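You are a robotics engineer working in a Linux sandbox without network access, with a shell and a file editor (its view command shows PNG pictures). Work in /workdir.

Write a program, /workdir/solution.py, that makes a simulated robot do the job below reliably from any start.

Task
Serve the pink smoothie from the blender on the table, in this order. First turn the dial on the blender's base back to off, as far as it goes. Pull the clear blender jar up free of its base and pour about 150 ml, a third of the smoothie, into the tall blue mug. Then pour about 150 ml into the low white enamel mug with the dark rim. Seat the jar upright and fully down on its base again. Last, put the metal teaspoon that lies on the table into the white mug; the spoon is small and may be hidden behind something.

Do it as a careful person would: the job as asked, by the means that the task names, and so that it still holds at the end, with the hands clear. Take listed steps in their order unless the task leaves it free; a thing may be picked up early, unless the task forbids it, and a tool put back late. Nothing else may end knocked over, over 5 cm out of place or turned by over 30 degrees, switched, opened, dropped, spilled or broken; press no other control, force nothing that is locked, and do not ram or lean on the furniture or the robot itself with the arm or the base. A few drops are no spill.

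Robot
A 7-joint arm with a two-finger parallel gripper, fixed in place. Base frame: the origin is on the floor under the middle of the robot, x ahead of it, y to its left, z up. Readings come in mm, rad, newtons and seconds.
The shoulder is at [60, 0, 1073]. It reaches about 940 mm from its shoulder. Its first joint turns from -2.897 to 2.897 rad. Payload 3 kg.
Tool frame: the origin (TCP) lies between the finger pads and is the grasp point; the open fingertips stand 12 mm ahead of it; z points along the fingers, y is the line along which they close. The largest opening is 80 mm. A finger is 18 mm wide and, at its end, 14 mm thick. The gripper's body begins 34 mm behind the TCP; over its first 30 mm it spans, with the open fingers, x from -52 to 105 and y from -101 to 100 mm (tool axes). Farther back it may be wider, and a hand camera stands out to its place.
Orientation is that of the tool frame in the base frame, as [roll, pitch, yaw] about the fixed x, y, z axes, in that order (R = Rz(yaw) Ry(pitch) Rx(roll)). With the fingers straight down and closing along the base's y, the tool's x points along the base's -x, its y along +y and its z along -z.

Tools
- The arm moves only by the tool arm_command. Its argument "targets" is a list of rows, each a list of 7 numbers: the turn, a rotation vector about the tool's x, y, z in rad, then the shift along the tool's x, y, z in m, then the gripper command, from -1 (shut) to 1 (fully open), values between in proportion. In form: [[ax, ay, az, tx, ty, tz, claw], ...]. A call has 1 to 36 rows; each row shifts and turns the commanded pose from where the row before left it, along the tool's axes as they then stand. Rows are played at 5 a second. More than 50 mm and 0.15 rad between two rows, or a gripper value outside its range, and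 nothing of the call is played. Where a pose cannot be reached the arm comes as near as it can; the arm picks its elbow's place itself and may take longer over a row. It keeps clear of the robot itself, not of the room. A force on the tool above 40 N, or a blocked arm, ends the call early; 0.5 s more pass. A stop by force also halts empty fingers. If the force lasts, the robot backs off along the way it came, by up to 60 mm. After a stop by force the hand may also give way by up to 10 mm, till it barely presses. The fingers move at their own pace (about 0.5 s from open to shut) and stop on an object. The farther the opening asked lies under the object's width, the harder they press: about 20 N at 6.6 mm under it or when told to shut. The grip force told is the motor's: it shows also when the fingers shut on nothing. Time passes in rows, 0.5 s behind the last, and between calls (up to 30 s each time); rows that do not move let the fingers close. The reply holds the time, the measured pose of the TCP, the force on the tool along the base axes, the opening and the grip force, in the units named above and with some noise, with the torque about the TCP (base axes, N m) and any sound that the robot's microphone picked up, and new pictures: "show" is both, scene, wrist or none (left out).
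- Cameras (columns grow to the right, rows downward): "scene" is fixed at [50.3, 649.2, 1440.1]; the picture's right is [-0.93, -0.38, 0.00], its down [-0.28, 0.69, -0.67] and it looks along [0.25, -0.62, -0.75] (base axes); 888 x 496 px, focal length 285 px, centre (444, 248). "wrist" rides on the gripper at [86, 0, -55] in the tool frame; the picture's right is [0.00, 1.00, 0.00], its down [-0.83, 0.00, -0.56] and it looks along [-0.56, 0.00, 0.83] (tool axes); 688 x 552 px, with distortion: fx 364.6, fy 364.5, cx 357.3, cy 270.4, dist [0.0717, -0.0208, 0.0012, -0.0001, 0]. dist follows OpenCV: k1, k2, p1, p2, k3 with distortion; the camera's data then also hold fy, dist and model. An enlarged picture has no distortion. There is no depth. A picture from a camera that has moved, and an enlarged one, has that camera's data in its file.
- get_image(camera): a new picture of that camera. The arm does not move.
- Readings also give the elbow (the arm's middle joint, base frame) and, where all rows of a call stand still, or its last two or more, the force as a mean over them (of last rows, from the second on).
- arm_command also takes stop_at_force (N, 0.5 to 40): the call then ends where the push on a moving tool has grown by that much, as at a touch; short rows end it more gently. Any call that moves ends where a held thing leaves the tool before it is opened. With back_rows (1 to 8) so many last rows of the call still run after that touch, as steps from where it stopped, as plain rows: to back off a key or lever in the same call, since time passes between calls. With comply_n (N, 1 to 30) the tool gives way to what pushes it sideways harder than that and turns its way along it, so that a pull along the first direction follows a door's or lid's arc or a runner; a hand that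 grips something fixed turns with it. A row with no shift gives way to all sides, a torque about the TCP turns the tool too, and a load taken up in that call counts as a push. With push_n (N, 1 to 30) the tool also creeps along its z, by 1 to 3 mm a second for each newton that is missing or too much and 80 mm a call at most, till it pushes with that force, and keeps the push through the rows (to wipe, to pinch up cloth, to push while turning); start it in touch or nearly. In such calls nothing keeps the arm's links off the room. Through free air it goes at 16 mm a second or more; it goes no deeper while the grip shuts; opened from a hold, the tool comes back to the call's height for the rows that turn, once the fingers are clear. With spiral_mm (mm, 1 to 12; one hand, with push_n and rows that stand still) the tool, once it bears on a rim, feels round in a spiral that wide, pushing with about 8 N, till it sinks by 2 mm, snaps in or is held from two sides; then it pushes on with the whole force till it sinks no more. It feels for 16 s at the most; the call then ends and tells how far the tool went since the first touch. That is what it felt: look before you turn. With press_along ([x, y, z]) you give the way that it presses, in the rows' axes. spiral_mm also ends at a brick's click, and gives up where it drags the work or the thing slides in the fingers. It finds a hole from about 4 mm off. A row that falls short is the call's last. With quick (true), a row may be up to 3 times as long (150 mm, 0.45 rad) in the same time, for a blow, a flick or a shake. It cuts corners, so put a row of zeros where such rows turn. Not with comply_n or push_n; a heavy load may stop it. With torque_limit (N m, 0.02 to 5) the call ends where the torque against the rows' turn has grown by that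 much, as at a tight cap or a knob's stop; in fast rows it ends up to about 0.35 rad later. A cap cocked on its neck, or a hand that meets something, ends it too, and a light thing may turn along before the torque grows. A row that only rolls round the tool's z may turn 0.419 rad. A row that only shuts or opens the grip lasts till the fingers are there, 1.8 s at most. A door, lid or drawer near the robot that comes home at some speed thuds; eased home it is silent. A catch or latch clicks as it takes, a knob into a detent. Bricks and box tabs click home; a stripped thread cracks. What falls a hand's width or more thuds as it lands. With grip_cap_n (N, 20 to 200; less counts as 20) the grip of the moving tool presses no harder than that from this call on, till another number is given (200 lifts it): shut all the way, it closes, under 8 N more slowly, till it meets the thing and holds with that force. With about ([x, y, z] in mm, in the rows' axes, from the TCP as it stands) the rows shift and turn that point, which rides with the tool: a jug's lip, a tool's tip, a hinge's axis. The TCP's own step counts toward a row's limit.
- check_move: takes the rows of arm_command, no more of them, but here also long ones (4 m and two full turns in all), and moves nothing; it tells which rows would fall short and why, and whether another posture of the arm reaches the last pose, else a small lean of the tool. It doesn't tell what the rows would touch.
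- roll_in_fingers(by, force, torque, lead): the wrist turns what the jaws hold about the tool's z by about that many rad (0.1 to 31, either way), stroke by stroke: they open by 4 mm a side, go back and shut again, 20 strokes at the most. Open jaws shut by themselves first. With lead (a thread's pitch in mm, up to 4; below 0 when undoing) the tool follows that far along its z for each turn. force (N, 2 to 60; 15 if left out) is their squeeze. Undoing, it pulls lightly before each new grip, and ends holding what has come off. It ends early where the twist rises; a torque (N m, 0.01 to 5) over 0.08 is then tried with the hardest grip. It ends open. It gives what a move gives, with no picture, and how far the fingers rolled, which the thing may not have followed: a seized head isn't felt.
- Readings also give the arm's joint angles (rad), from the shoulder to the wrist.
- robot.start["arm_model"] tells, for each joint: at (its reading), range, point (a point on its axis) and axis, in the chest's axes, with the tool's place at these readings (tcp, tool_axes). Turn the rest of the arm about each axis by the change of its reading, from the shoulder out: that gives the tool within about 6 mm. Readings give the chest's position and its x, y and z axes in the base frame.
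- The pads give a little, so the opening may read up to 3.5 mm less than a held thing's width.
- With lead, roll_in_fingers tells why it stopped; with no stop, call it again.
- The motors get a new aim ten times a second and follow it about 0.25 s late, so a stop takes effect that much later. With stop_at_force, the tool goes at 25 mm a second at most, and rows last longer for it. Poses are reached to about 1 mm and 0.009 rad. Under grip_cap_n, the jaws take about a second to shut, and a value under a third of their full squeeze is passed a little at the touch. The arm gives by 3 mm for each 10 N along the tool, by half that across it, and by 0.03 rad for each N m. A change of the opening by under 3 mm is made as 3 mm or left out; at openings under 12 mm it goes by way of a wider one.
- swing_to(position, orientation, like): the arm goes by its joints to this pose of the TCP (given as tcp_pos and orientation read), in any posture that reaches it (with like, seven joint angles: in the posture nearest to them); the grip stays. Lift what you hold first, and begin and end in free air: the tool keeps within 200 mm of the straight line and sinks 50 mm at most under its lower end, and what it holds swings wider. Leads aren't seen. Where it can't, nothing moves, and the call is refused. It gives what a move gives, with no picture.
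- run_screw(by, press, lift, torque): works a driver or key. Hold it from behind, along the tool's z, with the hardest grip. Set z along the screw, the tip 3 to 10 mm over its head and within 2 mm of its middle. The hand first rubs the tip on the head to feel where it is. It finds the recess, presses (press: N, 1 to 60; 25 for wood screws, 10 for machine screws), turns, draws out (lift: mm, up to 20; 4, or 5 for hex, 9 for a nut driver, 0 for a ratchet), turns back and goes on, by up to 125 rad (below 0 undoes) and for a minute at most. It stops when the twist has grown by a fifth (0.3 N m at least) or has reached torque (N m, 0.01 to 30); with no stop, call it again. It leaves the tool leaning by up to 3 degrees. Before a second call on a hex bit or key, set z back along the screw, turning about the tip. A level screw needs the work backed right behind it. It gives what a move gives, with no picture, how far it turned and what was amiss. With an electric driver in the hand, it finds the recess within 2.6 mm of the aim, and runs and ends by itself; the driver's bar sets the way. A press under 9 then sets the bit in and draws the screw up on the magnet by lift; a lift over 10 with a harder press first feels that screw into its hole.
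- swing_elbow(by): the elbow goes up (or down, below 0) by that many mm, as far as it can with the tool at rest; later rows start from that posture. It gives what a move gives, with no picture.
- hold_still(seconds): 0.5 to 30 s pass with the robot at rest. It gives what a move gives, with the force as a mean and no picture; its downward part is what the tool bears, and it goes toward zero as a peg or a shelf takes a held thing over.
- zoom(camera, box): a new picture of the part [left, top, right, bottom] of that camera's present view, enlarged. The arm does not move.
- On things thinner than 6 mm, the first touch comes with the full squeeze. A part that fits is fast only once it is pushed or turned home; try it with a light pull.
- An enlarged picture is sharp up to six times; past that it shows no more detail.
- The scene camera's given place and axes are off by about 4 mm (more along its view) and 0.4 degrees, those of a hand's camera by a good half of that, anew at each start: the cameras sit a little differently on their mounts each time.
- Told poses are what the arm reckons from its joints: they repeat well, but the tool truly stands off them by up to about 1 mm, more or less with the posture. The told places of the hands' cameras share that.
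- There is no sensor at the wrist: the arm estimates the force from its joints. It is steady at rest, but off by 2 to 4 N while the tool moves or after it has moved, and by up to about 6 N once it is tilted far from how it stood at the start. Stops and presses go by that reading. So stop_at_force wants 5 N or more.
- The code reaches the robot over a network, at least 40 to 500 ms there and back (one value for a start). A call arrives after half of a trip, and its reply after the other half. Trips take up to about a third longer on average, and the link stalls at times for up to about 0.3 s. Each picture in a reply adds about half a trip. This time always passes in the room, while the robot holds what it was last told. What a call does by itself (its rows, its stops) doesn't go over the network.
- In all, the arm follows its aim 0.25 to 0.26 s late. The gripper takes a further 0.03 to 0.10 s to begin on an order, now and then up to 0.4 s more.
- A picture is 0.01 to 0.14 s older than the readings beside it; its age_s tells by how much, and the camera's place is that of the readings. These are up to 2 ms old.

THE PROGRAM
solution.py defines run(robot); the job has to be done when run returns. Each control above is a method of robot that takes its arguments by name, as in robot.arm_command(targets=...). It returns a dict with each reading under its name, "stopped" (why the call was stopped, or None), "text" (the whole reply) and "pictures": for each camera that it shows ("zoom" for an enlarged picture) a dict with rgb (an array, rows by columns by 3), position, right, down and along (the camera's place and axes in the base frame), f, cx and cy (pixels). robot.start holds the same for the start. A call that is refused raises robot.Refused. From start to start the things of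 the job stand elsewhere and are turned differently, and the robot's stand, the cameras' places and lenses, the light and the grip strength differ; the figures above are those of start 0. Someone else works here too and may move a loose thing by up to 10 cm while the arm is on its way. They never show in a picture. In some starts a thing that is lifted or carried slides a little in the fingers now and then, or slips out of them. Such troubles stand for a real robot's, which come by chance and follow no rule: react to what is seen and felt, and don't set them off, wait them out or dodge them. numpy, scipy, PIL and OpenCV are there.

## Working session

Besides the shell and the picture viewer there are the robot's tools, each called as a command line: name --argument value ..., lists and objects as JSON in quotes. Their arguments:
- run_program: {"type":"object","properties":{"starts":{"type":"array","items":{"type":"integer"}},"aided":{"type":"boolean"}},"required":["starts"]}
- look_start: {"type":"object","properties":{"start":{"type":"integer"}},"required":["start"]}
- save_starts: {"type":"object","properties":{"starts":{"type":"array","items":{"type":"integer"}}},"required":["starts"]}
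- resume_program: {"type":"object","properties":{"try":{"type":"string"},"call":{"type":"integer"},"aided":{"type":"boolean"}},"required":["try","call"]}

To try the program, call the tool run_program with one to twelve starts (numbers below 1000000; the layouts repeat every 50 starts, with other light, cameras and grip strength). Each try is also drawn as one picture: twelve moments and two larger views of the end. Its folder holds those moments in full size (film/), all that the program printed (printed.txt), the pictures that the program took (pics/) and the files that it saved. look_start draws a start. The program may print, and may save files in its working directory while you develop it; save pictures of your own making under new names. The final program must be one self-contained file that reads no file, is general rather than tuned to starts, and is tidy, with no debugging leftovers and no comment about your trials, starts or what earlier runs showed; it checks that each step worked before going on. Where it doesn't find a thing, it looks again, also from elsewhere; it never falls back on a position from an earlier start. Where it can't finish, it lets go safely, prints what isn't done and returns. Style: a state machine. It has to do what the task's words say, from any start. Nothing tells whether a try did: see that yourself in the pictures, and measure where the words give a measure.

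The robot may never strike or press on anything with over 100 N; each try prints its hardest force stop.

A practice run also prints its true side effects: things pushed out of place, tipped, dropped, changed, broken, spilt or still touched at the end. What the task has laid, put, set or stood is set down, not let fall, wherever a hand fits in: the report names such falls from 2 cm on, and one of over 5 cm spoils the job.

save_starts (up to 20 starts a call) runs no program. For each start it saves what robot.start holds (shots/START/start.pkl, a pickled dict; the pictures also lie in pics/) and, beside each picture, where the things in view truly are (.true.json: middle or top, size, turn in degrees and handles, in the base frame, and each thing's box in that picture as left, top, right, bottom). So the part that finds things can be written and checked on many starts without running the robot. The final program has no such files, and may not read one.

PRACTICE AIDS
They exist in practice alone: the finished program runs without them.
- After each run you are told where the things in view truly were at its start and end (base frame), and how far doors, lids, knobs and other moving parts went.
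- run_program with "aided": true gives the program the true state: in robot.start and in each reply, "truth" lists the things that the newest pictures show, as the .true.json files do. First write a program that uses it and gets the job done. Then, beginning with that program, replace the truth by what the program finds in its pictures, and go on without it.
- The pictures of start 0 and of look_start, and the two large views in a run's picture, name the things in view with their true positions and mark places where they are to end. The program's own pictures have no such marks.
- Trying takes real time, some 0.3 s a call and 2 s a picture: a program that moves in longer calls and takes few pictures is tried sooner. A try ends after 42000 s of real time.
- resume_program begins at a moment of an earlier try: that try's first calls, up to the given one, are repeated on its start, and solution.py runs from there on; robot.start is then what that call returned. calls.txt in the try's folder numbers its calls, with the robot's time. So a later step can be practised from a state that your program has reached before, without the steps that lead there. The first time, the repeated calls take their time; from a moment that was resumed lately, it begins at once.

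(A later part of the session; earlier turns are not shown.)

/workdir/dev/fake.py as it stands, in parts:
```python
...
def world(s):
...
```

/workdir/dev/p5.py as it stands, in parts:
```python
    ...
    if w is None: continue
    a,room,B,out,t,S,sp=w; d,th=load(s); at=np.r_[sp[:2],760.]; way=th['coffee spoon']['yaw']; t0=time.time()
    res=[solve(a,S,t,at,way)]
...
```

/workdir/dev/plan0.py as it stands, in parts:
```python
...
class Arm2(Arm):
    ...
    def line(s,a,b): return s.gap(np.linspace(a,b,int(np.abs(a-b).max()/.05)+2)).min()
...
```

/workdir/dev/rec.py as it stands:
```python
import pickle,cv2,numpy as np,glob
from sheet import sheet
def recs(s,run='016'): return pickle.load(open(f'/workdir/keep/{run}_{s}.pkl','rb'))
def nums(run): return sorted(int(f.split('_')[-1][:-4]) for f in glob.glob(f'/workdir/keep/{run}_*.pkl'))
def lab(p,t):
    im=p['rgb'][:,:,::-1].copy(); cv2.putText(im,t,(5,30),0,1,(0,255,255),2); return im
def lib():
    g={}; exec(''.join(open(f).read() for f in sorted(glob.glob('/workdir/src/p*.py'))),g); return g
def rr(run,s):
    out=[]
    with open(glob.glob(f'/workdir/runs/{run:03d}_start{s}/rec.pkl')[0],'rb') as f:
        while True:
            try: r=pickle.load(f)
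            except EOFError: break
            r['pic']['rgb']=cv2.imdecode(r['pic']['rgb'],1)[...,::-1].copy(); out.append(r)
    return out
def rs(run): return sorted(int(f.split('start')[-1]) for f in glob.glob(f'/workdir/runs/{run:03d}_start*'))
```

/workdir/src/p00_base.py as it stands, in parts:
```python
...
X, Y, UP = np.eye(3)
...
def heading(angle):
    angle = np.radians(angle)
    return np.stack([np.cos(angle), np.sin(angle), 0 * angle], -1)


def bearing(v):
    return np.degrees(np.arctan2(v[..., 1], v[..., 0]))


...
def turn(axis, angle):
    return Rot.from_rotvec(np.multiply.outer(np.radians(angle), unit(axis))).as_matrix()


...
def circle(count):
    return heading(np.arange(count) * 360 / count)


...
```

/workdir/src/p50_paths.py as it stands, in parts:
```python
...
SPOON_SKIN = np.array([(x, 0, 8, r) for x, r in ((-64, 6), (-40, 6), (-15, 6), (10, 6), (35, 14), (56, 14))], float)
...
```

```bash
cd /workdir; cat src/p60_look.py src/p70_jar.py
```

```text
# ---------------------------------------------------------------- looking round

class Table:
    """What is known of the things on the table, and the looks that tell it."""

    def __init__(self, arm):
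        self.arm, self.room = arm, arm.room
        self.blender = None  # the foot of its axis
        self.smoothie = None  # ml in the jar
        self.knobs = []  # ways that the dial may face
        self.dial, self.dial_angle = None, None
        self.jar_way, self.jar_views = None, []
        self.blue = Mug('blue', height=125, radius=39, bore=34.3, floor=5, handle_width=10)
        self.white = Mug('white', height=80, radius=43, bore=39, floor=3, handle_width=12.6)
        self.mugs = self.blue, self.white
        self.spoon = None  # its middle, and the way its bowl points
        self.views = []  # the latest overviews
        self.wide_view, self.close_view = None, None  # of the thing that was last looked at

    @property
    def front(self):
        """The way from the blender to the robot."""
        return bearing(-self.blender)

    def note_blender(self, dial_way):
        at = self.blender
        self.room.put('blender', *[(at + heading(dial_way + k) * 50, 48, 0, 62) for k in (45, 135, 225, 315)],
                      (at, 83, 0, 85), (at, 72, 0, 108), (at, 65, 0, 156), (at + heading(dial_way) * 86, 20, 40, 82))
        self.room.clear_ground('blender', at, 95)
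        self.room.clear_ground('dial', at + heading(dial_way) * 150, 110)

    def note_jar(self, way):
        at, self.jar_way = self.blender, way
        self.room.put('jar', (at, 66, SEAT, 300), (at, 75, 300, SEAT + JAR_HEIGHT), (at - heading(way) * 90, 25, 180, 340))
        self.room.clear_ground('jar', at - heading(way) * 400, 300)

    def note_mug(self, mug):
        handle = (mug.at, 78) if mug.handle is None else (mug.at + heading(mug.handle) * 58, 20)
        self.room.put(mug.name, (mug.at, mug.radius + 1, 0, mug.height), (*handle, 0, mug.height - 10))
        self.room.clear_ground(mug.name, mug.at, 90)

    def blender_guesses(self):
        """Rough places of the blender: first from where the arm stands, then from a sweep round the robot."""
        def spotted(pictures):
            found = sorted((f for p in pictures for f in spot_smoothie(p)), key=lambda f: -f[1])
            return [at for at, quality in found if quality > 0.6 and apart(at, UP) < 950][:2]

        yield from spotted([self.arm.picture('scene'), self.arm.picture()])
        for way in (45, -10, 100, -65, 150, -120):
            eyes = [heading(way) * out + UP * (TABLE + 620) for out in (400, 480)]
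            if self.arm.aim(heading(way) * 650 + UP * (TABLE + 185), eyes):
                yield from spotted([self.arm.picture()])

    def look_at_blender(self, near, sides):
        """Takes the measure of the blender and its jar from some sides; tells whether it is there."""
        views = []
        for side in sides:
            eyes = [near + heading(bearing(-near) + side + d) * 300 + UP * 520 for d in (0, -15, 15)]
            if self.arm.aim(near + UP * 190, eyes, (0, 1, 1)):
                views.append(self.arm.close_up(near + UP * 190, 210))
                found = [at for at, _ in spot_smoothie(views[-1]) if apart(at, near) < 130]
                if not found:
                    return False
                near = found[0]
        if len(views) < 2:
            return False
        at, level, quality = fit_smoothie(views, near, 45)
        knobs, jar_ways = spot_knob(views, at), spot_jar_handle(views, at)
        if quality < 0.25 or not knobs:
            return False
        self.blender, self.smoothie, self.knobs, self.jar_views = at, smoothie_volume(0, level), knobs, views
        self.note_blender(knobs[0])
        self.note_jar(jar_ways[0][0])
        return True

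    def overviews(self, sides, out):
        views = []
        for side in sides:
            spot = self.blender + heading(self.front + side) * out
            if self.arm.aim(spot, [spot + UP * 570 + heading(self.front) * s for s in (1, 60, 120)], (0, 0.5, 1)):
                views.append(self.arm.picture())
        return views

    def search(self, spot, examine):
        """Looks closely at the likeliest places in the last overviews, then in new ones, then in wider ones."""
        for sides, out in ((None, 0), ((0, -65, 65), 220), ((0, -45, 45, -95, 95, -140, 140), 320)):
            if sides:
                self.views = self.overviews(sides, out)
            found = [(f[0], f[-1]) for view in self.views for f in spot(view)]
            likely = peaks(np.array([at for at, _ in found]), np.array([q for _, q in found]), 0.0, 60)
            if any(examine(at) for at, _ in likely):
                return True
        return False

    def look_down(self, target, height):
        """Sets the camera over a target, or as nearly over it as there is room."""
        eyes = np.vstack([heading(self.front), circle(6) * 70, circle(6) * 130]) + target + UP * height
        return self.arm.aim(target, list(eyes), np.repeat((0, 2, 4), (1, 6, 6)))

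    def spot_mug(self, picture, mug, near, reach, least, tinted=False):
        """Sightings of a mug that leave room for the blender and the other mug."""
        others = [other.at for other in self.mugs if other is not mug and other.at is not None]
        return [(at, quality) for at, quality in spot_mug(picture, mug, near, reach, least, tinted)
                if apart(at, self.blender) > 110 and all(apart(at, other) > 60 for other in others)]

    def look_at_mug(self, mug, near):
        """Takes the measure of a mug from above; tells whether it stands near a place."""
        for _ in range(3):
            if not self.look_down(near + UP * mug.height, 280):
                return False
            wide = self.arm.picture()
            found = self.spot_mug(wide, mug, near, 130, 0.4)
            if not found:
                return False
            near, aimed = found[0][0], near
            if apart(near, aimed) < 30:
                close = self.arm.close_up(near + UP * mug.height, 95)
                found = self.spot_mug(close, mug, near, 12, 0.45)
                if not found:
                    return False
                same = mug.at is not None and apart(mug.at, found[0][0]) < 8
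                mug.at = found[0][0]
                handle = find_handle(close, mug)
                mug.handle = mug.handle if handle is None and same else handle
                self.note_mug(mug)
                self.wide_view, self.close_view = wide, close
                return True
        return False

    def confirm_mug(self, mug):
        """Makes sure, from where the hand is, that a mug still stands where it was seen; gives its place."""
        found = self.spot_mug(self.arm.close_up(mug.top, 70), mug, mug.at, 10, 0.45)
        if not found or apart(found[0][0], mug.at) > 8:
            raise Trouble(f'the {mug.name} mug is no longer there')
        return found[0][0]

    def find_mug(self, mug):
        if mug.at is not None and self.look_at_mug(mug, mug.at):
            return
        if not self.search(lambda view: self.spot_mug(view, mug, self.blender, 520, 0.25),
                           lambda at: self.look_at_mug(mug, at)):
            raise Trouble(f'the {mug.name} mug is not in sight')

    def measure_serving(self, mug):
        """The ml in a mug, from a slanted view; None if that is unclear."""
        slant = 0.55 * 2 * mug.bore / (mug.height - 40)
        eyes = [mug.top + unit(UP + way * min(slant, 0.7)) * 270 for way in circle(12)]
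        eyes = [eye for eye in eyes if self.room.in_sight(eye, mug.top, (mug.name,), 40)]
        if not self.arm.aim(mug.top, eyes):
            return None
        picture = self.arm.close_up(mug.top, 70)
        found = self.spot_mug(picture, mug, mug.at, 12, 0.4)
        return fit_serving(picture, replace(mug, at=found[0][0])) if found else None

    def read_dial(self):
        """Finds the dial's pose and how far it stands from off."""
        for way in self.knobs:
            at = dial_pose(self.blender, way)[0]
            eyes = [(at + turn(heading(way + side - 90), rise) @ heading(way + side) * 340,
                     abs(side) / 20 + abs(rise - 45) / 15) for side in range(-70, 71, 10) for rise in (40, 50, 60, 70)]
            eyes = [eye for eye in eyes if self.room.in_sight(eye[0], at + heading(way) * 6, margin=1)]
            eyes = sorted(eyes, key=lambda eye: eye[1])[:10]
            if eyes and self.arm.aim(at, *zip(*eyes)):
                way, out, angle, quality = fit_dial(self.arm.close_up(at, 60), self.blender, way)
                if quality > 0.5:
                    self.knobs, self.dial, self.dial_angle = [way], dial_pose(self.blender, way, out), angle
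                    self.note_blender(way)
                    return
        raise Trouble('the dial is not in sight')

    def clutter_map(self, centre, radius, own_parts):
        """A function that tells how much clutter lies within a radius of places; a thing's own parts do not count."""
        places = grid(centre, 280, 4)
        odd = clutter(self.views + [self.wide_view], self.room, places, centre).astype(np.float32)
        odd[to_cylinders(places + UP, own_parts) < 8] = 0
        disc = cv2.getStructuringElement(cv2.MORPH_ELLIPSE, (radius // 4 * 2 + 1,) * 2).astype(np.float32)
        odd = cv2.filter2D(odd, -1, disc / disc.sum())
        return lambda at: read(odd, (at - places[0, 0])[..., :2] / 4 + 0.5)

    def parking_places(self, mug, arm_spheres):
        """Bare places for a mug that are clear of the arm at work, the best first, each with the lift it takes."""
        self.find_mug(mug)
        goals = grid(mug.at, 220, 8).reshape(-1, 3)
        ways = mug.at + np.linspace(0.2, 1, 9)[:, None, None] * (goals - mug.at)
        on_way = self.clutter_map(mug.at, 48, self.room.things[mug.name][:1])(ways)
        parts = np.array(self.room.things[mug.name])
        shifted = (goals - mug.at) * [1, 1, 0]
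        clear = (to_cylinders(arm_spheres[:, :3] - shifted[:, None], parts) - arm_spheres[:, 3]).min(1)
        with self.room.without(mug.name):
            free = np.min([self.room.to_things(ways - mug.at + [x, y, TABLE + 50]) - r for x, y, r, *_ in parts], (0, 1))
        cost = apart(goals, mug.at) + 2000 * on_way[-1] + 300 * on_way.max(0) + 600 / np.clip(free, 1, 30)
        fit = (clear > 24) & (free > 2) & (on_way[-1] < 0.1)
        return [(goal, 12 if on_way[:, apart(goals, goal).argmin()].max() < 0.08 else 19)
                for goal, _ in peaks(goals[fit], -cost[fit], -np.inf, 40, 14)]

    def look_at_spoon(self, near):
        """Takes the measure of the spoon from above; tells whether it lies near a place."""
        if not self.look_down(near, 330):
            return False
        self.wide_view = self.arm.picture()
        found = spot_spoon(self.arm.close_up(near, 170), near, 170, 0.35)
        for at, way, _ in found[:2]:
            at, way, quality = fit_spoon(self.arm.close_up(at, 95), at, way)
            if quality > 0.68:
                self.spoon = at, way
                self.room.clear_ground('spoon', at, 200)
                return True
        return False

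    def find_spoon(self):
        if self.spoon and self.look_at_spoon(self.spoon[0]):
            return
        middle = self.blender + heading(self.front) * 100
        if not self.search(lambda view: spot_spoon(view, middle, 420), self.look_at_spoon):
            raise Trouble('the spoon is not in sight')


# ---------------------------------------------------------------- handling the jar

SERVING = 150.0  # ml
FIRM_HOLD = np.array([PINCH[2] + 0.3, 0, 0, 0, 0, 0])


class Jar:
    """Grips, lifts, pours and seats the jar.

    The pinch alone cannot bear the jar's weight on the long lever of its handle. So the jar is first tipped on its
    seat till the handle's lower corner rests on the hand's body, and it stays propped so while it is carried.
    """

    def __init__(self, table):
        self.table, self.arm, self.room = table, table.arm, table.room
        self.seat = None  # the place of its foot when it is fully down
        self.nudge = 0.0  # how far past its seat it is aimed, after its foot has caught on the collar
        self.stands = None  # how it stands on the base, as for jar_on_base
        self.hold = FIRM_HOLD  # how it hangs in the hand, as for jar_in_hand
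        self.lean = None  # of the tool, at the grip
        self.lift = None  # the path by which it was lifted
        self.trail = []  # the stances by which it came from over its seat
        self.gripped = False
        self.seated = True

    @property
    def held(self):
        return self.gripped and self.arm.width > 9

    @property
    def in_hand(self):
        return squared(jar_in_hand(self.hold))

    @property
    def stance(self):
        (at, facing), (foot, axes) = self.arm.pose, self.in_hand
        return stance_of((at + facing @ foot, facing @ axes))

    @property
    def base(self):
        return self.table.blender + UP * SEAT

    def pour_room(self, mug, start, postures, ways):
        """The room left when pouring into a mug from a stance, for each posture and each way."""
        onset, last = (tilt_that_keeps(self.table.smoothie - poured) for poured in (0, 2 * SERVING))
        paths = []
        for way in ways:
            stances = [start] + pour_stances(mug, way, onset, last)
            paths.append([holding(carried(stance), self.in_hand)
                          for stance in stances_through(stances[:2], 5) + stances_through(stances[1:], 2)])
        with self.room.without('jar'), self.arm.loaded(in_tool(JAR_SKIN, self.in_hand)):
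            which = np.tile(np.arange(len(ways)), len(postures))
            margin, _ = self.arm.rehearse(np.repeat(postures, len(ways), 0), paths, which, (mug.name,))
        return margin.reshape(len(postures), -1)

    def go_beside(self, mugs):
        """Goes to the handle's side, in a posture that leaves room to lift the jar and to serve these mugs."""
        way, leans, self.hold = self.table.jar_way, (16, 24), FIRM_HOLD
        paths = [lift_path(self.base, way, lean) for lean in leans]
        options = self.arm.options(paths, ('jar',), 60)
        which, margin, traces = (part[np.argsort(-options[1])[:20]] for part in options)
        (at, facing), (foot, axes) = paths[0][-1], self.in_hand
        start = stance_of((at + facing @ foot, facing @ axes))
        for mug in mugs:
            margin = np.minimum(margin, self.pour_room(mug, start, traces[:, -1], way + np.arange(-70, 101, 10)).max(1))
        choice = self.arm.take(which, margin, traces, 100 / np.clip(margin, 1, 30))
        if choice is None:
            raise Trouble('there is no room to take the jar')
        self.lean = leans[choice]

    def look(self, earlier=()):
        """Finds how the jar stands on its base, from one more picture; gives the pictures."""
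        pictures = [*earlier, self.arm.close_up(self.base + UP * 150, 130)]
        guess, spread = (self.table.jar_way, 0, 0, 0, 0), (6, 0.3, 0.3, 3, 3)
        if not self.seated:
            guess, spread = self.stands, (6, 6, 4, 7, 7)
        self.stands, quality = sight_on_base(pictures, self.base, guess, spread, self.arm.rng)
        if quality < 0.35:
            raise Trouble('the jar does not stand as expected')
        self.table.note_jar(self.stands[0])
        return pictures

    def pinch_pose(self):
        way, tilt = self.stands[:2]
        return pinching(jar_on_base(self.base, self.stands), PINCH, way, min(self.lean, 46 - tilt))

    def grip(self, mugs):
        arm, table = self.arm, self.table
        self.go_beside(mugs)
        if table.jar_views:
            table.jar_views.append(arm.close_up(self.base + UP * 150, 160))
            way = spot_jar_handle(table.jar_views, table.blender)[0][0]
            if abs(wrap(way - table.jar_way)) > 10:
                table.note_jar(way)
                raise Trouble('the handle points another way')
        beside, pictures = arm.pose, self.look()
        table.jar_views = []
        before = moved(self.pinch_pose(), heading(table.jar_way) * -45)
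        arm.opening = 44
        with arm.way_back(before, beside):
            arm.move([before], speed=100, spin=25)
            arm.move([self.pinch_pose()], stop_at_force=10)
            self.look(pictures)
            arm.move([self.pinch_pose()], stop_at_force=10)
            if not 12 < arm.grip(0) < 19:
                arm.grip(44)
                raise Trouble('the fingers missed the handle')
        if self.seat is None:
            self.seat = jar_on_base(self.base, self.stands)[0]
        self.gripped = True

    def raise_up(self):
        way, tilt = self.stands[:2]
        at, facing = self.arm.pose
        path = lift_path(self.seat, way, np.degrees(np.arcsin(facing[2, 2])), max(tilt, 0))[2:]
        self.lift = [moved(pose, at - path[0][0]) for pose in path]
        self.seated, self.trail = False, []
        self.arm.move(self.lift[1:-1], speed=25, spin=12)
        self.arm.move(self.lift[-1:], speed=30)
        self.trail = [self.stance]
        self.room.put('jar')

    def check_hold(self):
        """Looks how the jar hangs in the hand; tells whether it still hangs as it was gripped."""
        (at, facing), (foot, axes) = self.arm.pose, self.in_hand
        picture = self.arm.close_up(at + facing @ (foot + axes[:, 2] * 185), 105)
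        hold, quality = sight_in_hand(picture, self.hold, (6, 5, 2, 8, 1.2, 0.5), self.arm.rng)
        if quality < 0.25 or not self.held:
            raise Trouble('the jar is not in the hand as expected')
        firm = np.abs(hold - FIRM_HOLD)[:2].max() < 5
        if firm:
            hold, _ = sight_in_hand(picture, np.r_[FIRM_HOLD[:2], hold[2:]], (0.7, 2, 2, 3, 1, 0.5), self.arm.rng)
        self.hold = hold
        return firm

    def carry(self, stances, parts=4, **pace):
        legs = stances_through([self.stance, *stances], parts)
        self.arm.move([holding(carried(stance), self.in_hand) for stance in legs], **pace)
        if not self.held:
            raise Trouble('the jar left the hand')

    def carry_back(self):
        """Stops any flow, and takes the jar back over its seat."""
        stance, safe_tilt = self.stance, tilt_that_keeps(self.table.smoothie) - 8
        if stance[4] > safe_tilt:
            rise = 15 + lip_rise(stance[4]) - lip_rise(safe_tilt)
            self.carry([np.r_[stance[:2], stance[2] + max(rise, 0), stance[3], safe_tilt]], 1, speed=60, spin=12)
        self.carry(self.trail[::-1])
        del self.trail[1:]

    def sight_mug(self, mug):
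        """Makes sure through the jar that the mug still stands where it was seen."""
        found = self.table.spot_mug(self.arm.close_up(mug.top, 170), mug, mug.at, 115, 0.15, tinted=True)
        if not any(apart(at, mug.at) < 10 and quality > 0.9 * found[0][1] for at, quality in found):
            raise Trouble(f'the {mug.name} mug is no longer there')

    def pour(self, mug):
        table = self.table
        onset, last = (tilt_that_keeps(table.smoothie - poured) for poured in (0, SERVING - mug.served))
        start = self.stance
        ways = start[3] + np.arange(-70, 101, 5)
        margin = self.pour_room(mug, start, self.arm.joints[None], ways)[0]
        if margin.max() < 5:
            raise Trouble(f'there is no room to pour into the {mug.name} mug')
        margin = np.minimum(margin, np.convolve(np.clip(margin, -20, 35), np.ones(3) / 3, 'same'))
        way = ways[np.argmax(margin - 0.05 * np.abs(ways - start[3]))]
        high, look, ready, *_ = pour_stances(mug, way, onset, last)
        self.trail.append(high)
        self.carry([high, look])
        self.sight_mug(mug)
        if not self.check_hold():
            raise Trouble('the jar slid in the fingers')
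        self.carry([ready], 1, speed=100, spin=15)
        self.tip(mug, way, onset, last)
        self.carry_back()

    def tip(self, mug, way, onset, last):
        """Tips the jar over the mug in ever smaller steps, since what has run out cannot be taken back."""
        mug.stained = True
        for short in (1.5, 0, 0, 0):
            if not self.check_hold():
                raise Trouble('the jar slid in the fingers')
            if self.stance[4] > last - 0.3:
                break
            self.carry([over_mug(mug, way, last - short, onset)], 1, speed=30, spin=4, rest=0 if short else 4)
        self.arm.call('hold_still', seconds=2.5)
        poured = self.table.smoothie - kept_at(self.stance[4])
        mug.served, self.table.smoothie = mug.served + poured, self.table.smoothie - poured

    def set_down(self):
        """Lowers the jar's far edge into the collar and lets the jar tip back till it stands."""
        arm, way = self.arm, self.table.jar_way
        if self.trail:
            self.carry_back()
            self.check_hold()
        foot, axes = hold = self.in_hand
        propped = propped_lean(*self.hold[:2]) + self.hold[2]
        tilt = np.clip(propped - 34.5, 18, LIFT_TILT)
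        seat = self.seat + heading(way) * self.nudge
        path = rocking_path(seat, way, (UP * 3 - foot) @ axes, (tilt, 0), (propped - tilt, self.lean + 4))
        tipped = holding(rocked(seat, way, tilt), hold)
        if self.trail:
            arm.move([moved(tipped, heading(way) * -3 + UP * 25)], speed=60, spin=15)
        self.trail = []
        arm.follow([moved(tipped, UP * 4)], stop_at_force=15)
        arm.follow(path[1:], spin=12, stop_at_force=20)
        self.stands = np.array([way, 0, 0, 0, 0])
        self.look()
        if not self.upright:
            self.nudge += 2.5 if self.stands[1] > 0 else -2.5

    def let_sink(self):
        """Lets the jar that has slipped out, and leans on the hand, sink back onto its seat."""
        self.arm.grip(44)
        height = self.arm.pose[0][2]
        self.arm.follow([pose for pose in self.lift[::-1] if pose[0][2] < height + 2], spin=12, stop_at_force=25)
        self.stands = np.array([self.table.jar_way, 5, 0, 0, 0])

    @property
    def upright(self):
        return np.hypot(*self.stands[1:3]) < 3.2

    def release(self):
        way = self.table.jar_way
        self.arm.grip(44)
        self.gripped = False
        self.table.note_jar(way)
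        before, beside = moved(self.arm.pose, heading(way) * -50), lift_path(self.base, way, 0)[0]
        pictures = [self.arm.close_up(self.base + UP * 150, 130)]
        self.arm.move([before, beside], speed=100, spin=25)
        self.look(pictures)
        self.seated = self.upright
```

```bash
cd /workdir; cat src/p75_spoon.py src/p80_job.py; cat dev/fake.py dev/lg.sh dev/py.sh dev/data.py
```

```text
# ---------------------------------------------------------------- handling the spoon

SPOON_GRIPS = list(product((-50, -35, -20), (0, 8, 16, 30, 42), (1, -1)))  # as for spoon_pinch
FLAT = 'flat things',


class Spoon:
    """Takes the spoon from the table and stands it in the white mug."""

    def __init__(self, table):
        self.table, self.arm, self.room = table, table.arm, table.room
        self.grips = []  # those with which there is room to put it into the mug
        self.grip, self.path = None, None  # by which it was taken

    @property
    def held(self):
        return self.grip is not None and self.arm.width > 1

    def drop_options(self, grip, tries):
        """Paths that stand the spoon in the mug with the fingertips over the rim, and the ways to follow them."""
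        slopes = [slope for slope in (54, 62, 70, 78) if (70 - grip[0]) * np.sin(np.radians(slope)) > 87]
        paths = [spoon_drop_path(self.table.white, way, slope, grip) for way in range(0, 360, 30) for slope in slopes]
        with self.arm.loaded(NO_LOAD):
            return paths, self.arm.options(paths, tries=tries)

    def pick(self):
        """Pinches the handle squarely and lifts the spoon; tells whether there was room to do so."""
        arm, (at, way) = self.arm, self.table.spoon
        self.grips = [grip for grip in SPOON_GRIPS if self.drop_options(grip, 4)[1][1].max() > 10]
        if not self.grips:
            raise Trouble('the white mug is out of reach')
        paths = [spoon_pick_path(at, way, grip) for grip in self.grips]
        costs = [abs(place + 38) / 12 + abs(lean - 15) / 15 for place, lean, _ in self.grips]
        choice = arm.go_to_start(paths, costs, FLAT, need=5, tries=24)
        if choice is None:
            return False
        high, near, pinch = self.path = paths[choice]
        arm.opening = 30
        with arm.way_back(high):
            arm.move([near], speed=100)
            arm.move([moved(pinch, UP * 5)], stop_at_force=10)
            if arm.touch(pinch) > 4:
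                raise Trouble('the fingers met something over the table')
            arm.follow([moved(arm.pose, UP * 0.7)])
            if not 1 < arm.grip(0) < 12:
                arm.grip(30)
                raise Trouble('the fingers missed the spoon')
            arm.move([near], speed=40)
            arm.move([high], speed=100)
        self.grip = self.grips[choice]
        tcp, facing = spoon_pinch(*self.grip)
        arm.load = in_tool(SPOON_SKIN, (-tcp @ facing, facing.T))
        return True

    def drags(self, bowl, way):
        """Shifts and spins about the bowl that take the spoon over bare table to where the hand has room, best first."""
        moves = np.array([[x, y, spin] for x, y, _ in grid(0 * UP, 160, 16).reshape(-1, 3) for spin in range(-70, 71, 35)])
        shifts, spins = moves * [1, 1, 0], moves[:, 2]

        def placed(spheres, share):
            points = (spheres[:, :3] - X * SPOON_BOWL) @ turn(UP, -(way + spins * share))
            return bowl + shifts[:, None] * share + points

        swath = np.stack([placed(SPOON_SKIN, share) for share in np.linspace(0, 1, 7)], 1)
        gaps = self.room.to_things(swath) - SPOON_SKIN[:, 3]
        free = gaps.min((1, 2)) > min(gaps[0, 0].min() - 2, 3)
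        own = [(*at[:2], 17, TABLE, TABLE + 20) for at in swath[0, 0]]
        odd = self.table.clutter_map(bowl, 20, own)(swath)
        hands = [in_tool(np.vstack([HAND_SKIN, WRIST_SKIN]), spoon_pinch(*grip)) for grip in self.grips]
        room = np.max([(self.room.to_things(placed(hand, 1)) - hand[:, 3]).min(1)
                       for hand in hands], 0)
        cost = apart(shifts, 0 * UP) + np.abs(spins) / 2 + 1500 * odd[:, -1].max(1) + 200 * odd.max((1, 2))
        cost += 3000 / np.clip(room, 1, 35)
        fit = free & (room > 12) & (odd[:, -1].max(1) < 0.2)
        return [(move * [1, 1, 0], move[2]) for move, _ in peaks(moves[fit], -cost[fit], -np.inf, 30, 6)]

    def drag(self):
        """Draws the spoon out of a tight spot, with the shut fingertips pressed on its bowl."""
        arm, (at, way) = self.arm, self.table.spoon
        bowl = at + heading(way) * SPOON_BOWL
        hands = list(product(way + np.arange(0, 360, 22.5), (10, 25, 35, 45), (1, -1)))
        for shift, spin in self.drags(bowl, way):
            paths = [spoon_drag_path(bowl, shift, spin, *hand) for hand in hands]
            choice = arm.go_to_start(paths, ignore=FLAT, need=5)
            if choice is not None:
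                break
        else:
            raise Trouble('there is no room to take the spoon')
        high, near, press, there, clear = paths[choice]
        arm.grip(0)
        with arm.way_back(high):
            arm.move([near], speed=80)
            if not 1 < arm.touch(press, 6) < 11:
                raise Trouble('the fingers missed the spoon')
        lift = UP * (arm.pose[0][2] - press[0][2] - 1.5)
        arm.follow([moved(press, lift)])
        arm.follow([moved(there, lift)], spin=20, stop_at_force=18)
        arm.move([moved(arm.pose, clear[0] - there[0])], speed=100)
        self.table.spoon = bowl + shift - heading(way + spin) * SPOON_BOWL, way + spin

    def put_in(self):
        arm = self.arm
        paths, options = self.drop_options(self.grip, 24)
        choice = arm.take(*options, need=5)
        if choice is None:
            raise Trouble('there is no room to put the spoon in')
        high, near, down, clear = paths[choice]
        with arm.way_back(high):
            arm.move([near], stop_at_force=12)
        arm.follow([down], speed=15, stop_at_force=7)
        self.let_go()
        arm.follow([backed(arm.pose, 30), clear], speed=80)

    def let_go(self):
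        self.arm.grip(28)
        self.grip, self.arm.load = None, NO_LOAD

    def lay_back(self):
        """Lays a spoon that is still in the hand back where it lay."""
        if self.held and self.arm.go_to_start([self.path], ignore=FLAT, need=-20, tries=40) is not None:
            high, near, pinch = self.path
            self.arm.follow([near], speed=80)
            self.arm.touch(moved(pinch, UP))
            self.let_go()
            self.arm.follow([high], speed=100)

# ---------------------------------------------------------------- the job

class State(Enum):
    FIND_BLENDER = auto()
    FIND_MUGS = auto()
    READ_DIAL = auto()
    MAKE_ROOM = auto()
    TURN_DIAL = auto()
    RETURN_MUGS = auto()
    GRIP_JAR = auto()
    LIFT_JAR = auto()
    POUR = auto()
    SEAT_JAR = auto()
    RELEASE_JAR = auto()
    CHECK_SERVINGS = auto()
    PICK_SPOON = auto()
    DRAG_SPOON = auto()
    PLACE_SPOON = auto()
    CHECK_SPOON = auto()
    GIVE_UP = auto()
    END = auto()


# Where the job goes on after trouble in a state; other states are simply tried again.
AFTER_TROUBLE = {
    State.READ_DIAL: State.FIND_BLENDER,
    State.MAKE_ROOM: State.FIND_MUGS,
    State.TURN_DIAL: State.FIND_MUGS,
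    State.LIFT_JAR: State.SEAT_JAR,
    State.POUR: State.SEAT_JAR,
    State.RELEASE_JAR: State.GRIP_JAR,
    State.DRAG_SPOON: State.PICK_SPOON,
    State.GIVE_UP: State.END,
}
MOST_VISITS = 12
NEAR_DIAL = 'blender', 'flat things'  # what the hand comes close to while it turns the dial
HAND_ROOM = 12  # left between the hand and a mug while the dial is turned


class Job:
    """One method for each state; each gives the next state."""

    def __init__(self, robot):
        self.room = Room()
        self.arm = Arm(robot, self.room)
        self.table = Table(self.arm)
        self.jar = Jar(self.table)
        self.spoon = Spoon(self.table)
        self.visits = Counter()
        self.dial_off = False
        self.spoon_in_mug = False

    @property
    def thirsty(self):
        return [mug for mug in self.table.mugs if mug.served < 0.75 * SERVING]

    def find_blender(self):
        sides = ((-45, 45), (-80, 5, 80), (-110, -25, 60))[(self.visits[State.FIND_BLENDER] - 1) % 3]
        known = [] if self.table.blender is None else [self.table.blender]
        for guess in chain(known, self.table.blender_guesses()):
            if self.table.look_at_blender(guess, sides):
                return State.FIND_MUGS
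        raise Trouble('the blender is not in sight')

    def find_mugs(self):
        for mug in self.table.mugs[::-1]:
            self.table.find_mug(mug)
        return State.READ_DIAL

    def read_dial(self):
        self.table.read_dial()
        self.dial_off = self.visits[State.TURN_DIAL] > 0 and self.table.dial_angle < 4
        return State.RETURN_MUGS if self.dial_off else State.MAKE_ROOM

    def dial_paths(self):
        return [dial_path(self.table.dial, self.table.dial_angle, slope) for slope in (48, 55)]

    def make_room(self):
        """Sets aside a mug that stands where the hand has to go to turn the dial."""
        arm, room = self.arm, self.room
        if arm.options(self.dial_paths(), NEAR_DIAL, 30)[1].max() > HAND_ROOM + 2:
            return State.TURN_DIAL
        with room.without('blue'), room.without('white'):
            _, margin, traces = arm.options(self.dial_paths(), NEAR_DIAL, 30)
        if margin.max() < HAND_ROOM + 2:
            raise Trouble('the dial is out of reach')
        hand = arm.kin.spheres(traces[margin.argmax()])[:, arm.kin.hand]
        hand = np.column_stack([hand.reshape(-1, 3), np.tile(arm.kin.radii[arm.kin.hand], len(hand))])
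        mug = min(self.table.mugs, key=lambda m: (to_cylinders(hand[:, :3], room.things[m.name]) - hand[:, 3]).min())
        for goal, lift in self.table.parking_places(mug, hand):
            if self.shift_mug(mug, goal, lift):
                return State.MAKE_ROOM
        raise Trouble(f'there is no place for the {mug.name} mug')

    def shift_mug(self, mug, goal, lift):
        """Takes a mug by its rim to a goal, just over the table; tells whether there was room to do so."""
        arm = self.arm
        grips = [(way, side) for way, side in product(arm.rng.uniform(0, 20) + np.arange(0, 360, 20), (1, -1))
                 if mug.handle is None or abs(wrap(way - mug.handle)) > 55]
        choice = arm.go_to_start([mug_path(mug, goal, *grip, lift) for grip in grips], ignore=(mug.name,), need=10)
        if choice is None:
            return False
        mug.at = self.table.confirm_mug(mug)
        _, pinch, lifted, over_goal, there, clear = mug_path(mug, goal, *grips[choice], lift)
        arm.opening = 30
        try:
            arm.move([moved(pinch, UP * 24)], speed=80)
            self.table.confirm_mug(mug)
            arm.move([pinch], stop_at_force=10)
            if not 2.5 < arm.grip(0) < 10:
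                raise Trouble('the fingers missed the rim')
            if mug.home is None:
                mug.home, mug.lift = mug.at, lift
            arm.move([lifted], speed=40)
            arm.move([over_goal], speed=80)
            arm.touch(moved(there, -UP), 20)
        finally:
            arm.grip(30)
            arm.follow([moved(arm.pose, UP * 70)], speed=100)
        mug.at = goal
        self.table.note_mug(mug)
        self.table.find_mug(mug)
        return True

    def turn_dial(self):
        """Pushes the tail of the dial's ridge round with the shut fingers, till the dial meets its stop."""
        arm, paths = self.arm, self.dial_paths()
        choice = arm.go_to_start(paths, ignore=NEAR_DIAL, need=HAND_ROOM, tries=30)
        if choice is None:
            raise Trouble('there is no room to turn the dial')
        far, near, start, *arc = paths[choice]
        _, up, out = self.table.dial[1].T
        arm.grip(0)
        try:
            arm.move([near], speed=70)
            arm.move([start], stop_at_force=10)
            arm.follow(arc, speed=6, rest=2, stop_at_force=5 + 5 * self.visits[State.TURN_DIAL])
        finally:
            loose = moved(arm.pose, turn(out, 90) @ up * 4)
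            arm.follow([loose, moved(loose, out * 25 + UP * 20), far], speed=50)
        return State.READ_DIAL

    def return_mugs(self):
        for mug in self.table.mugs:
            if mug.home is not None:
                self.table.find_mug(mug)
                if apart(mug.at, mug.home) > 12 and not self.shift_mug(mug, mug.home, mug.lift):
                    raise Trouble(f'there is no room to put the {mug.name} mug back')
                if apart(mug.at, mug.home) > 12:
                    raise Trouble(f'the {mug.name} mug is not back in its place')
                mug.home = None
        return State.GRIP_JAR

    def grip_jar(self):
        for mug in self.thirsty:
            self.table.find_mug(mug)
        self.jar.grip(self.thirsty)
        return State.LIFT_JAR

    def lift_jar(self):
        self.jar.raise_up()
        if not self.jar.check_hold():
            raise Trouble('the jar slid in the fingers')
        return State.POUR if self.thirsty else State.SEAT_JAR

    def pour(self):
        self.jar.pour(self.thirsty[0])
        return State.POUR if self.thirsty else State.SEAT_JAR

    def seat_jar(self):
        jar = self.jar
        if not jar.held:
            jar.let_sink()
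            return State.RELEASE_JAR
        jar.set_down()
        return State.RELEASE_JAR if jar.upright else State.LIFT_JAR

    def release_jar(self):
        self.jar.release()
        return State.CHECK_SERVINGS if self.jar.seated and not self.thirsty else State.GRIP_JAR

    def check_servings(self):
        for mug in self.table.mugs:
            self.table.find_mug(mug)
            measured = self.table.measure_serving(mug)
            if measured is not None:
                self.table.smoothie += (mug.served - measured) / 2  # the error may lie in either reckoning
                mug.served = measured
        return State.GRIP_JAR if self.thirsty else State.PICK_SPOON

    def pick_spoon(self):
        self.table.find_spoon()
        return State.PLACE_SPOON if self.spoon.pick() else State.DRAG_SPOON

    def drag_spoon(self):
        self.spoon.drag()
        return State.PICK_SPOON

    def place_spoon(self):
        if not self.spoon.held:
            self.spoon.let_go()
            return State.PICK_SPOON
        self.table.find_mug(self.table.white)
        self.spoon.put_in()
        return State.CHECK_SPOON

    def check_spoon(self):
        self.table.find_mug(self.table.white)
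        self.spoon_in_mug = metal_in_smoothie(self.table.close_view, self.table.white) > 25
        return State.END if self.spoon_in_mug else State.PICK_SPOON

    def give_up(self):
        """Puts down what the hand holds, and puts back a mug that was set aside."""
        steps = [self.seat_jar, self.jar.release] if self.jar.gripped else [self.spoon.lay_back]
        for step in steps + [self.return_mugs]:
            with suppress(Trouble, self.arm.robot.Refused):
                step()
        return State.END

    def undone(self):
        steps = [('turn the dial off', self.dial_off)]
        steps += [(f'fill the {mug.name} mug', mug not in self.thirsty) for mug in self.table.mugs]
        steps += [(f'put the {mug.name} mug back', mug.home is None) for mug in self.table.mugs]
        steps += [('seat the jar', self.jar.seated), ('put the spoon into the white mug', self.spoon_in_mug)]
        return [step for step, done in steps if not done]


def run(robot):
    job, state = Job(robot), State.FIND_BLENDER
    while state is not State.END:
        job.visits[state] += 1
        if job.visits[state] > MOST_VISITS:
            state = State.GIVE_UP
        try:
            state = getattr(job, state.name.lower())()
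        except (Trouble, robot.Refused) as trouble:
            print(f'{state.name}: {trouble}')
            state = AFTER_TROUBLE.get(state, state)
    undone = job.undone()
    print('Not done: ' + ', '.join(undone) if undone else 'The smoothie is served.')
from rec import *
from data import *
import time
globals().update(lib())
np.set_printoptions(suppress=True,precision=1,linewidth=200)
class Fake:
    class Refused(Exception): pass
    def __init__(s,d): s.start=d
def world(s):
    d,th=load(s); L=true_places(th)
    if L['blue'] is None or L['white'] is None or L['spoon'] is None: return None
    room=Room(); a=Arm(Fake(d),room); B=L['B']; yaw=L['yaw']
    room.put('blender',*[(B+heading(yaw+45+k)*50,48,0,62) for k in (0,90,180,270)],(B,83,0,85),(B,72,0,108),(B,65,0,156),(B+heading(yaw-90)*86,20,40,82)); room.put('jar',(B,66,135,300),(B,75,300,358),(B+heading(yaw+150)*90,25,180,340)); room.clear_ground('blender',B,95)
    room.clear_ground('dial',B+heading(yaw-90)*150,110); room.clear_ground('handle',B+heading(yaw+150)*400,300)
    blue=Mug('blue',125,39,34.3,5,10,L['blue'],th['tall mug']['yaw']); white=Mug('white',80,43,39,3,12.6,L['white'],th['enamel mug']['yaw'])
    for m in (blue,white): put(room,m)
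    return a,room,B,yaw,blue,white,L['spoon']
def put(room,m):
    room.put(m.name,(m.at,m.radius+1,0,m.height),(m.at+heading(m.handle)*58,20,0,m.height-10)); room.clear_ground(m.name,m.at,90)
#!/bin/bash
# lg.sh run start [width] : log without the plain calls
grep -v -E '^  #[0-9]+ (swing_to|get_image|zoom|arm_command|hold_still)[^|]*$' /workdir/runs/$(printf %03d $1)_start$2/log.txt | sed -e 's/np.float64(\([-0-9]*\.[0-9]\)[0-9]*)/\1/g' -e 's/array(\(\[[^]]*\]\))/\1/g' -e 's/,  */, /g' -e 's/\[  */[/g' -e 's/, 760\. *\]/]/g' | cut -c1-${3:-170}
#!/bin/bash
cd /workdir/dev; PYTHONPATH=$PYTHONPATH:/workdir/dev exec python3 "$@"
import pickle,json,numpy as np,glob,os
def load(s):
    d=pickle.load(open(f'/workdir/shots/{s}/start.pkl','rb'))
    th={}
    for c in ['scene','wrist']:
        for t in json.load(open(f'/workdir/shots/{s}/pics/000_{c}.true.json'))['things']:
            th.setdefault(t['name'],dict(t,seen=''))['seen']+=c[0]
    return d,th
def starts(): return sorted(map(int,os.listdir('/workdir/shots')))
from lib0 import hdir,UP
def true_places(th):
    j=th['blender jar']; B=np.r_[j['centre'][:2],760]+hdir(j['yaw'])*14.2
    m=lambda t,r:np.r_[t['centre'][:2],760]-hdir(t['yaw'])*(t['size'][0]/2-r)
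    return dict(B=B,yaw=j['yaw'],blue=m(th['tall mug'],39) if 'tall mug' in th else None,white=m(th['enamel mug'],43) if 'enamel mug' in th else None,spoon=th.get('coffee spoon'))
```

```bash
cd /workdir; sed -i "s/at=np.r_\[sp\[:2\],760.\]/at=np.r_[sp['centre'][:2],760.]/" dev/p5.py; (timeout 550 dev/py.sh p5.py 3 $(seq 0 17) > tmp/p5a.txt 2>&1 &) ; timeout 550 dev/py.sh p5.py 3 $(seq 18 35) > tmp/p5b.txt 2>&1; cat tmp/p5a.txt tmp/p5b.txt; ls runs | tail -30
```

```text
0 19 FAIL[-11, -20, -3, -8, 4, -11] ok FAIL[-16, -16, -18, -20, -14, -14] FAIL[-17, 0, -20, -11, -20, 0] 9s
1 18 ok ok ok ok 1s
2 20 ok drag(32,-35)>20 ok ok 3s
3 20 ok ok ok drag(0,35)>20 2s
4 20 ok ok ok ok 1s
5 19 drag(58,0)>20 ok drag(0,35)>20 drag(0,35)>20 5s
6 21 ok ok FAIL[-3, 0, -5, -4, -2, -3] ok 4s
7 21 ok drag(0,35)>16 ok ok 2s
8 21 ok drag(32,35)>20 ok drag(0,35)>20 5s
9 20 drag(0,-70)>20 drag(0,-70)>20 drag(36,-70)>20 drag(36,-70)>20 6s
10 19 ok ok ok ok 1s
11 21 ok drag(0,35)>20 ok drag(48,0)>20 4s
12 21 ok FAIL[-11, -20, -20, -15, -18, -20] FAIL[-20, -8, -12, -9, -20, -14] FAIL[-4, -10, -2, -9, -20, -19] 10s
13 21 ok ok ok drag(0,35)>6 2s
14 21 ok ok ok ok 1s
15 21 ok drag(0,-35)>20 drag(0,-70)>20 drag(0,-35)>20 5s
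16 21 drag(0,35)>20 ok drag(16,35)>20 FAIL[-1, 4, -3, 4, 0, 4] 7s
18 21 ok ok ok drag(32,-35)>19 3s
19 19 ok drag(0,70)>20 ok drag(0,70)>19 3s
20 21 drag(0,-35)>20 ok drag(0,-70)>20 drag(32,-35)>20 5s
21 19 ok drag(0,70)>20 ok ok 2s
22 21 ok ok ok ok 1s
23 20 FAIL[-7, -20, -18, -20, -13, -1] FAIL[-14, -13, -13, -18, -20, -19] FAIL[-14, -8, -6, -10, -10, -8] FAIL[-8, -8, -2, 2, -15, -13] 12s
24 21 ok ok ok ok 1s
25 21 drag(0,70)>20 drag(0,70)>20 drag(68,35)>20 drag(58,70)>20 7s
26 19 ok drag(0,-70)>20 ok drag(0,-35)>20 4s
27 20 drag(0,35)>20 drag(23,35)>20 FAIL[-4, -4, -4, -11, -4, -4] FAIL[0, -6, -14, 3, 0, -4] 10s
28 21 drag(16,-70)>20 drag(51,0)>20 ok FAIL[-22, -22, -22, -14, -22, -14] 7s
29 21 ok ok ok ok 1s
30 19 ok ok ok ok 1s
31 18 ok ok ok ok 1s
32 16 drag(16,35)>20 ok ok ok 2s
33 21 ok FAIL[-3, -3, -1, 5, 5, -1] ok FAIL[-12, -15, -15, -17, -12, -12] 7s
34 18 drag(64,0)>20 drag(36,-70)>20 ok ok 3s
35 20 ok ok ok ok 1s
017_start2
017_start22
017_start29
017_start3
017_start4
017_start5
017_start7
018_start0
018_start1
018_start5
019_start0
019_start1
019_start5
019_start9
020_start1
020_start11
020_start12
020_start13
020_start19
020_start2
020_start200
020_start22
020_start3
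020_start4
020_start5
020_start7
021_start3
021_start4
021_start53
021_start54
```

```bash
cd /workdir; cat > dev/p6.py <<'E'
from fake import *
import sys
def draw(s):
    w=world(s)
    if w is None: return np.zeros((400,400,3),np.uint8)
    a,room,B,yaw,blue,white,sp=w
    im=np.full((400,400,3),255,np.uint8); k=0.6
    P=lambda p:(int(200-(p[1]-B[1])*k),int(120-(p[0]-B[0])*k)) 
    out=heading(yaw-8+180); R=turn(UP,180-bearing(out))
    P=lambda p:(lambda q:(int(200-q[1]*k),int(140-q[0]*k)))(R@(np.r_[p[:2],0]-B*[1,1,0]))
    for n,parts in room.things.items():
        for x,y,r,f,t in parts: cv2.circle(im,P([x,y]),int(r*k),{'blue':(255,0,0),'white':(100,100,100),'jar':(200,200,255)}.get(n,(0,0,0)),1)
    at=np.r_[sp['centre'][:2],760]
    for p in SPOON_SKIN: cv2.circle(im,P(at+heading(sp['yaw'])*p[0]),int(p[3]*k),(0,0,255),-1)
    cv2.line(im,P(B),P([0,0]),(0,200,0),1)
    cv2.line(im,(0,int(140+290*k)),(400,int(140+290*k)),(0,0,0),1)
    cv2.putText(im,str(s),(5,20),0,0.7,(0,0,0),2)
    return im
ims=[draw(int(s)) for s in sys.argv[1:]]
while len(ims)%4: ims.append(ims[0]*0)
cv2.imwrite('/workdir/tmp/a.jpg',np.vstack([np.hstack(ims[i:i+4]) for i in range(0,len(ims),4)]))
E
dev/py.sh p6.py 0 23 9 25 12 5 16 27 28 32 34 20
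```

```text
(no output)
```

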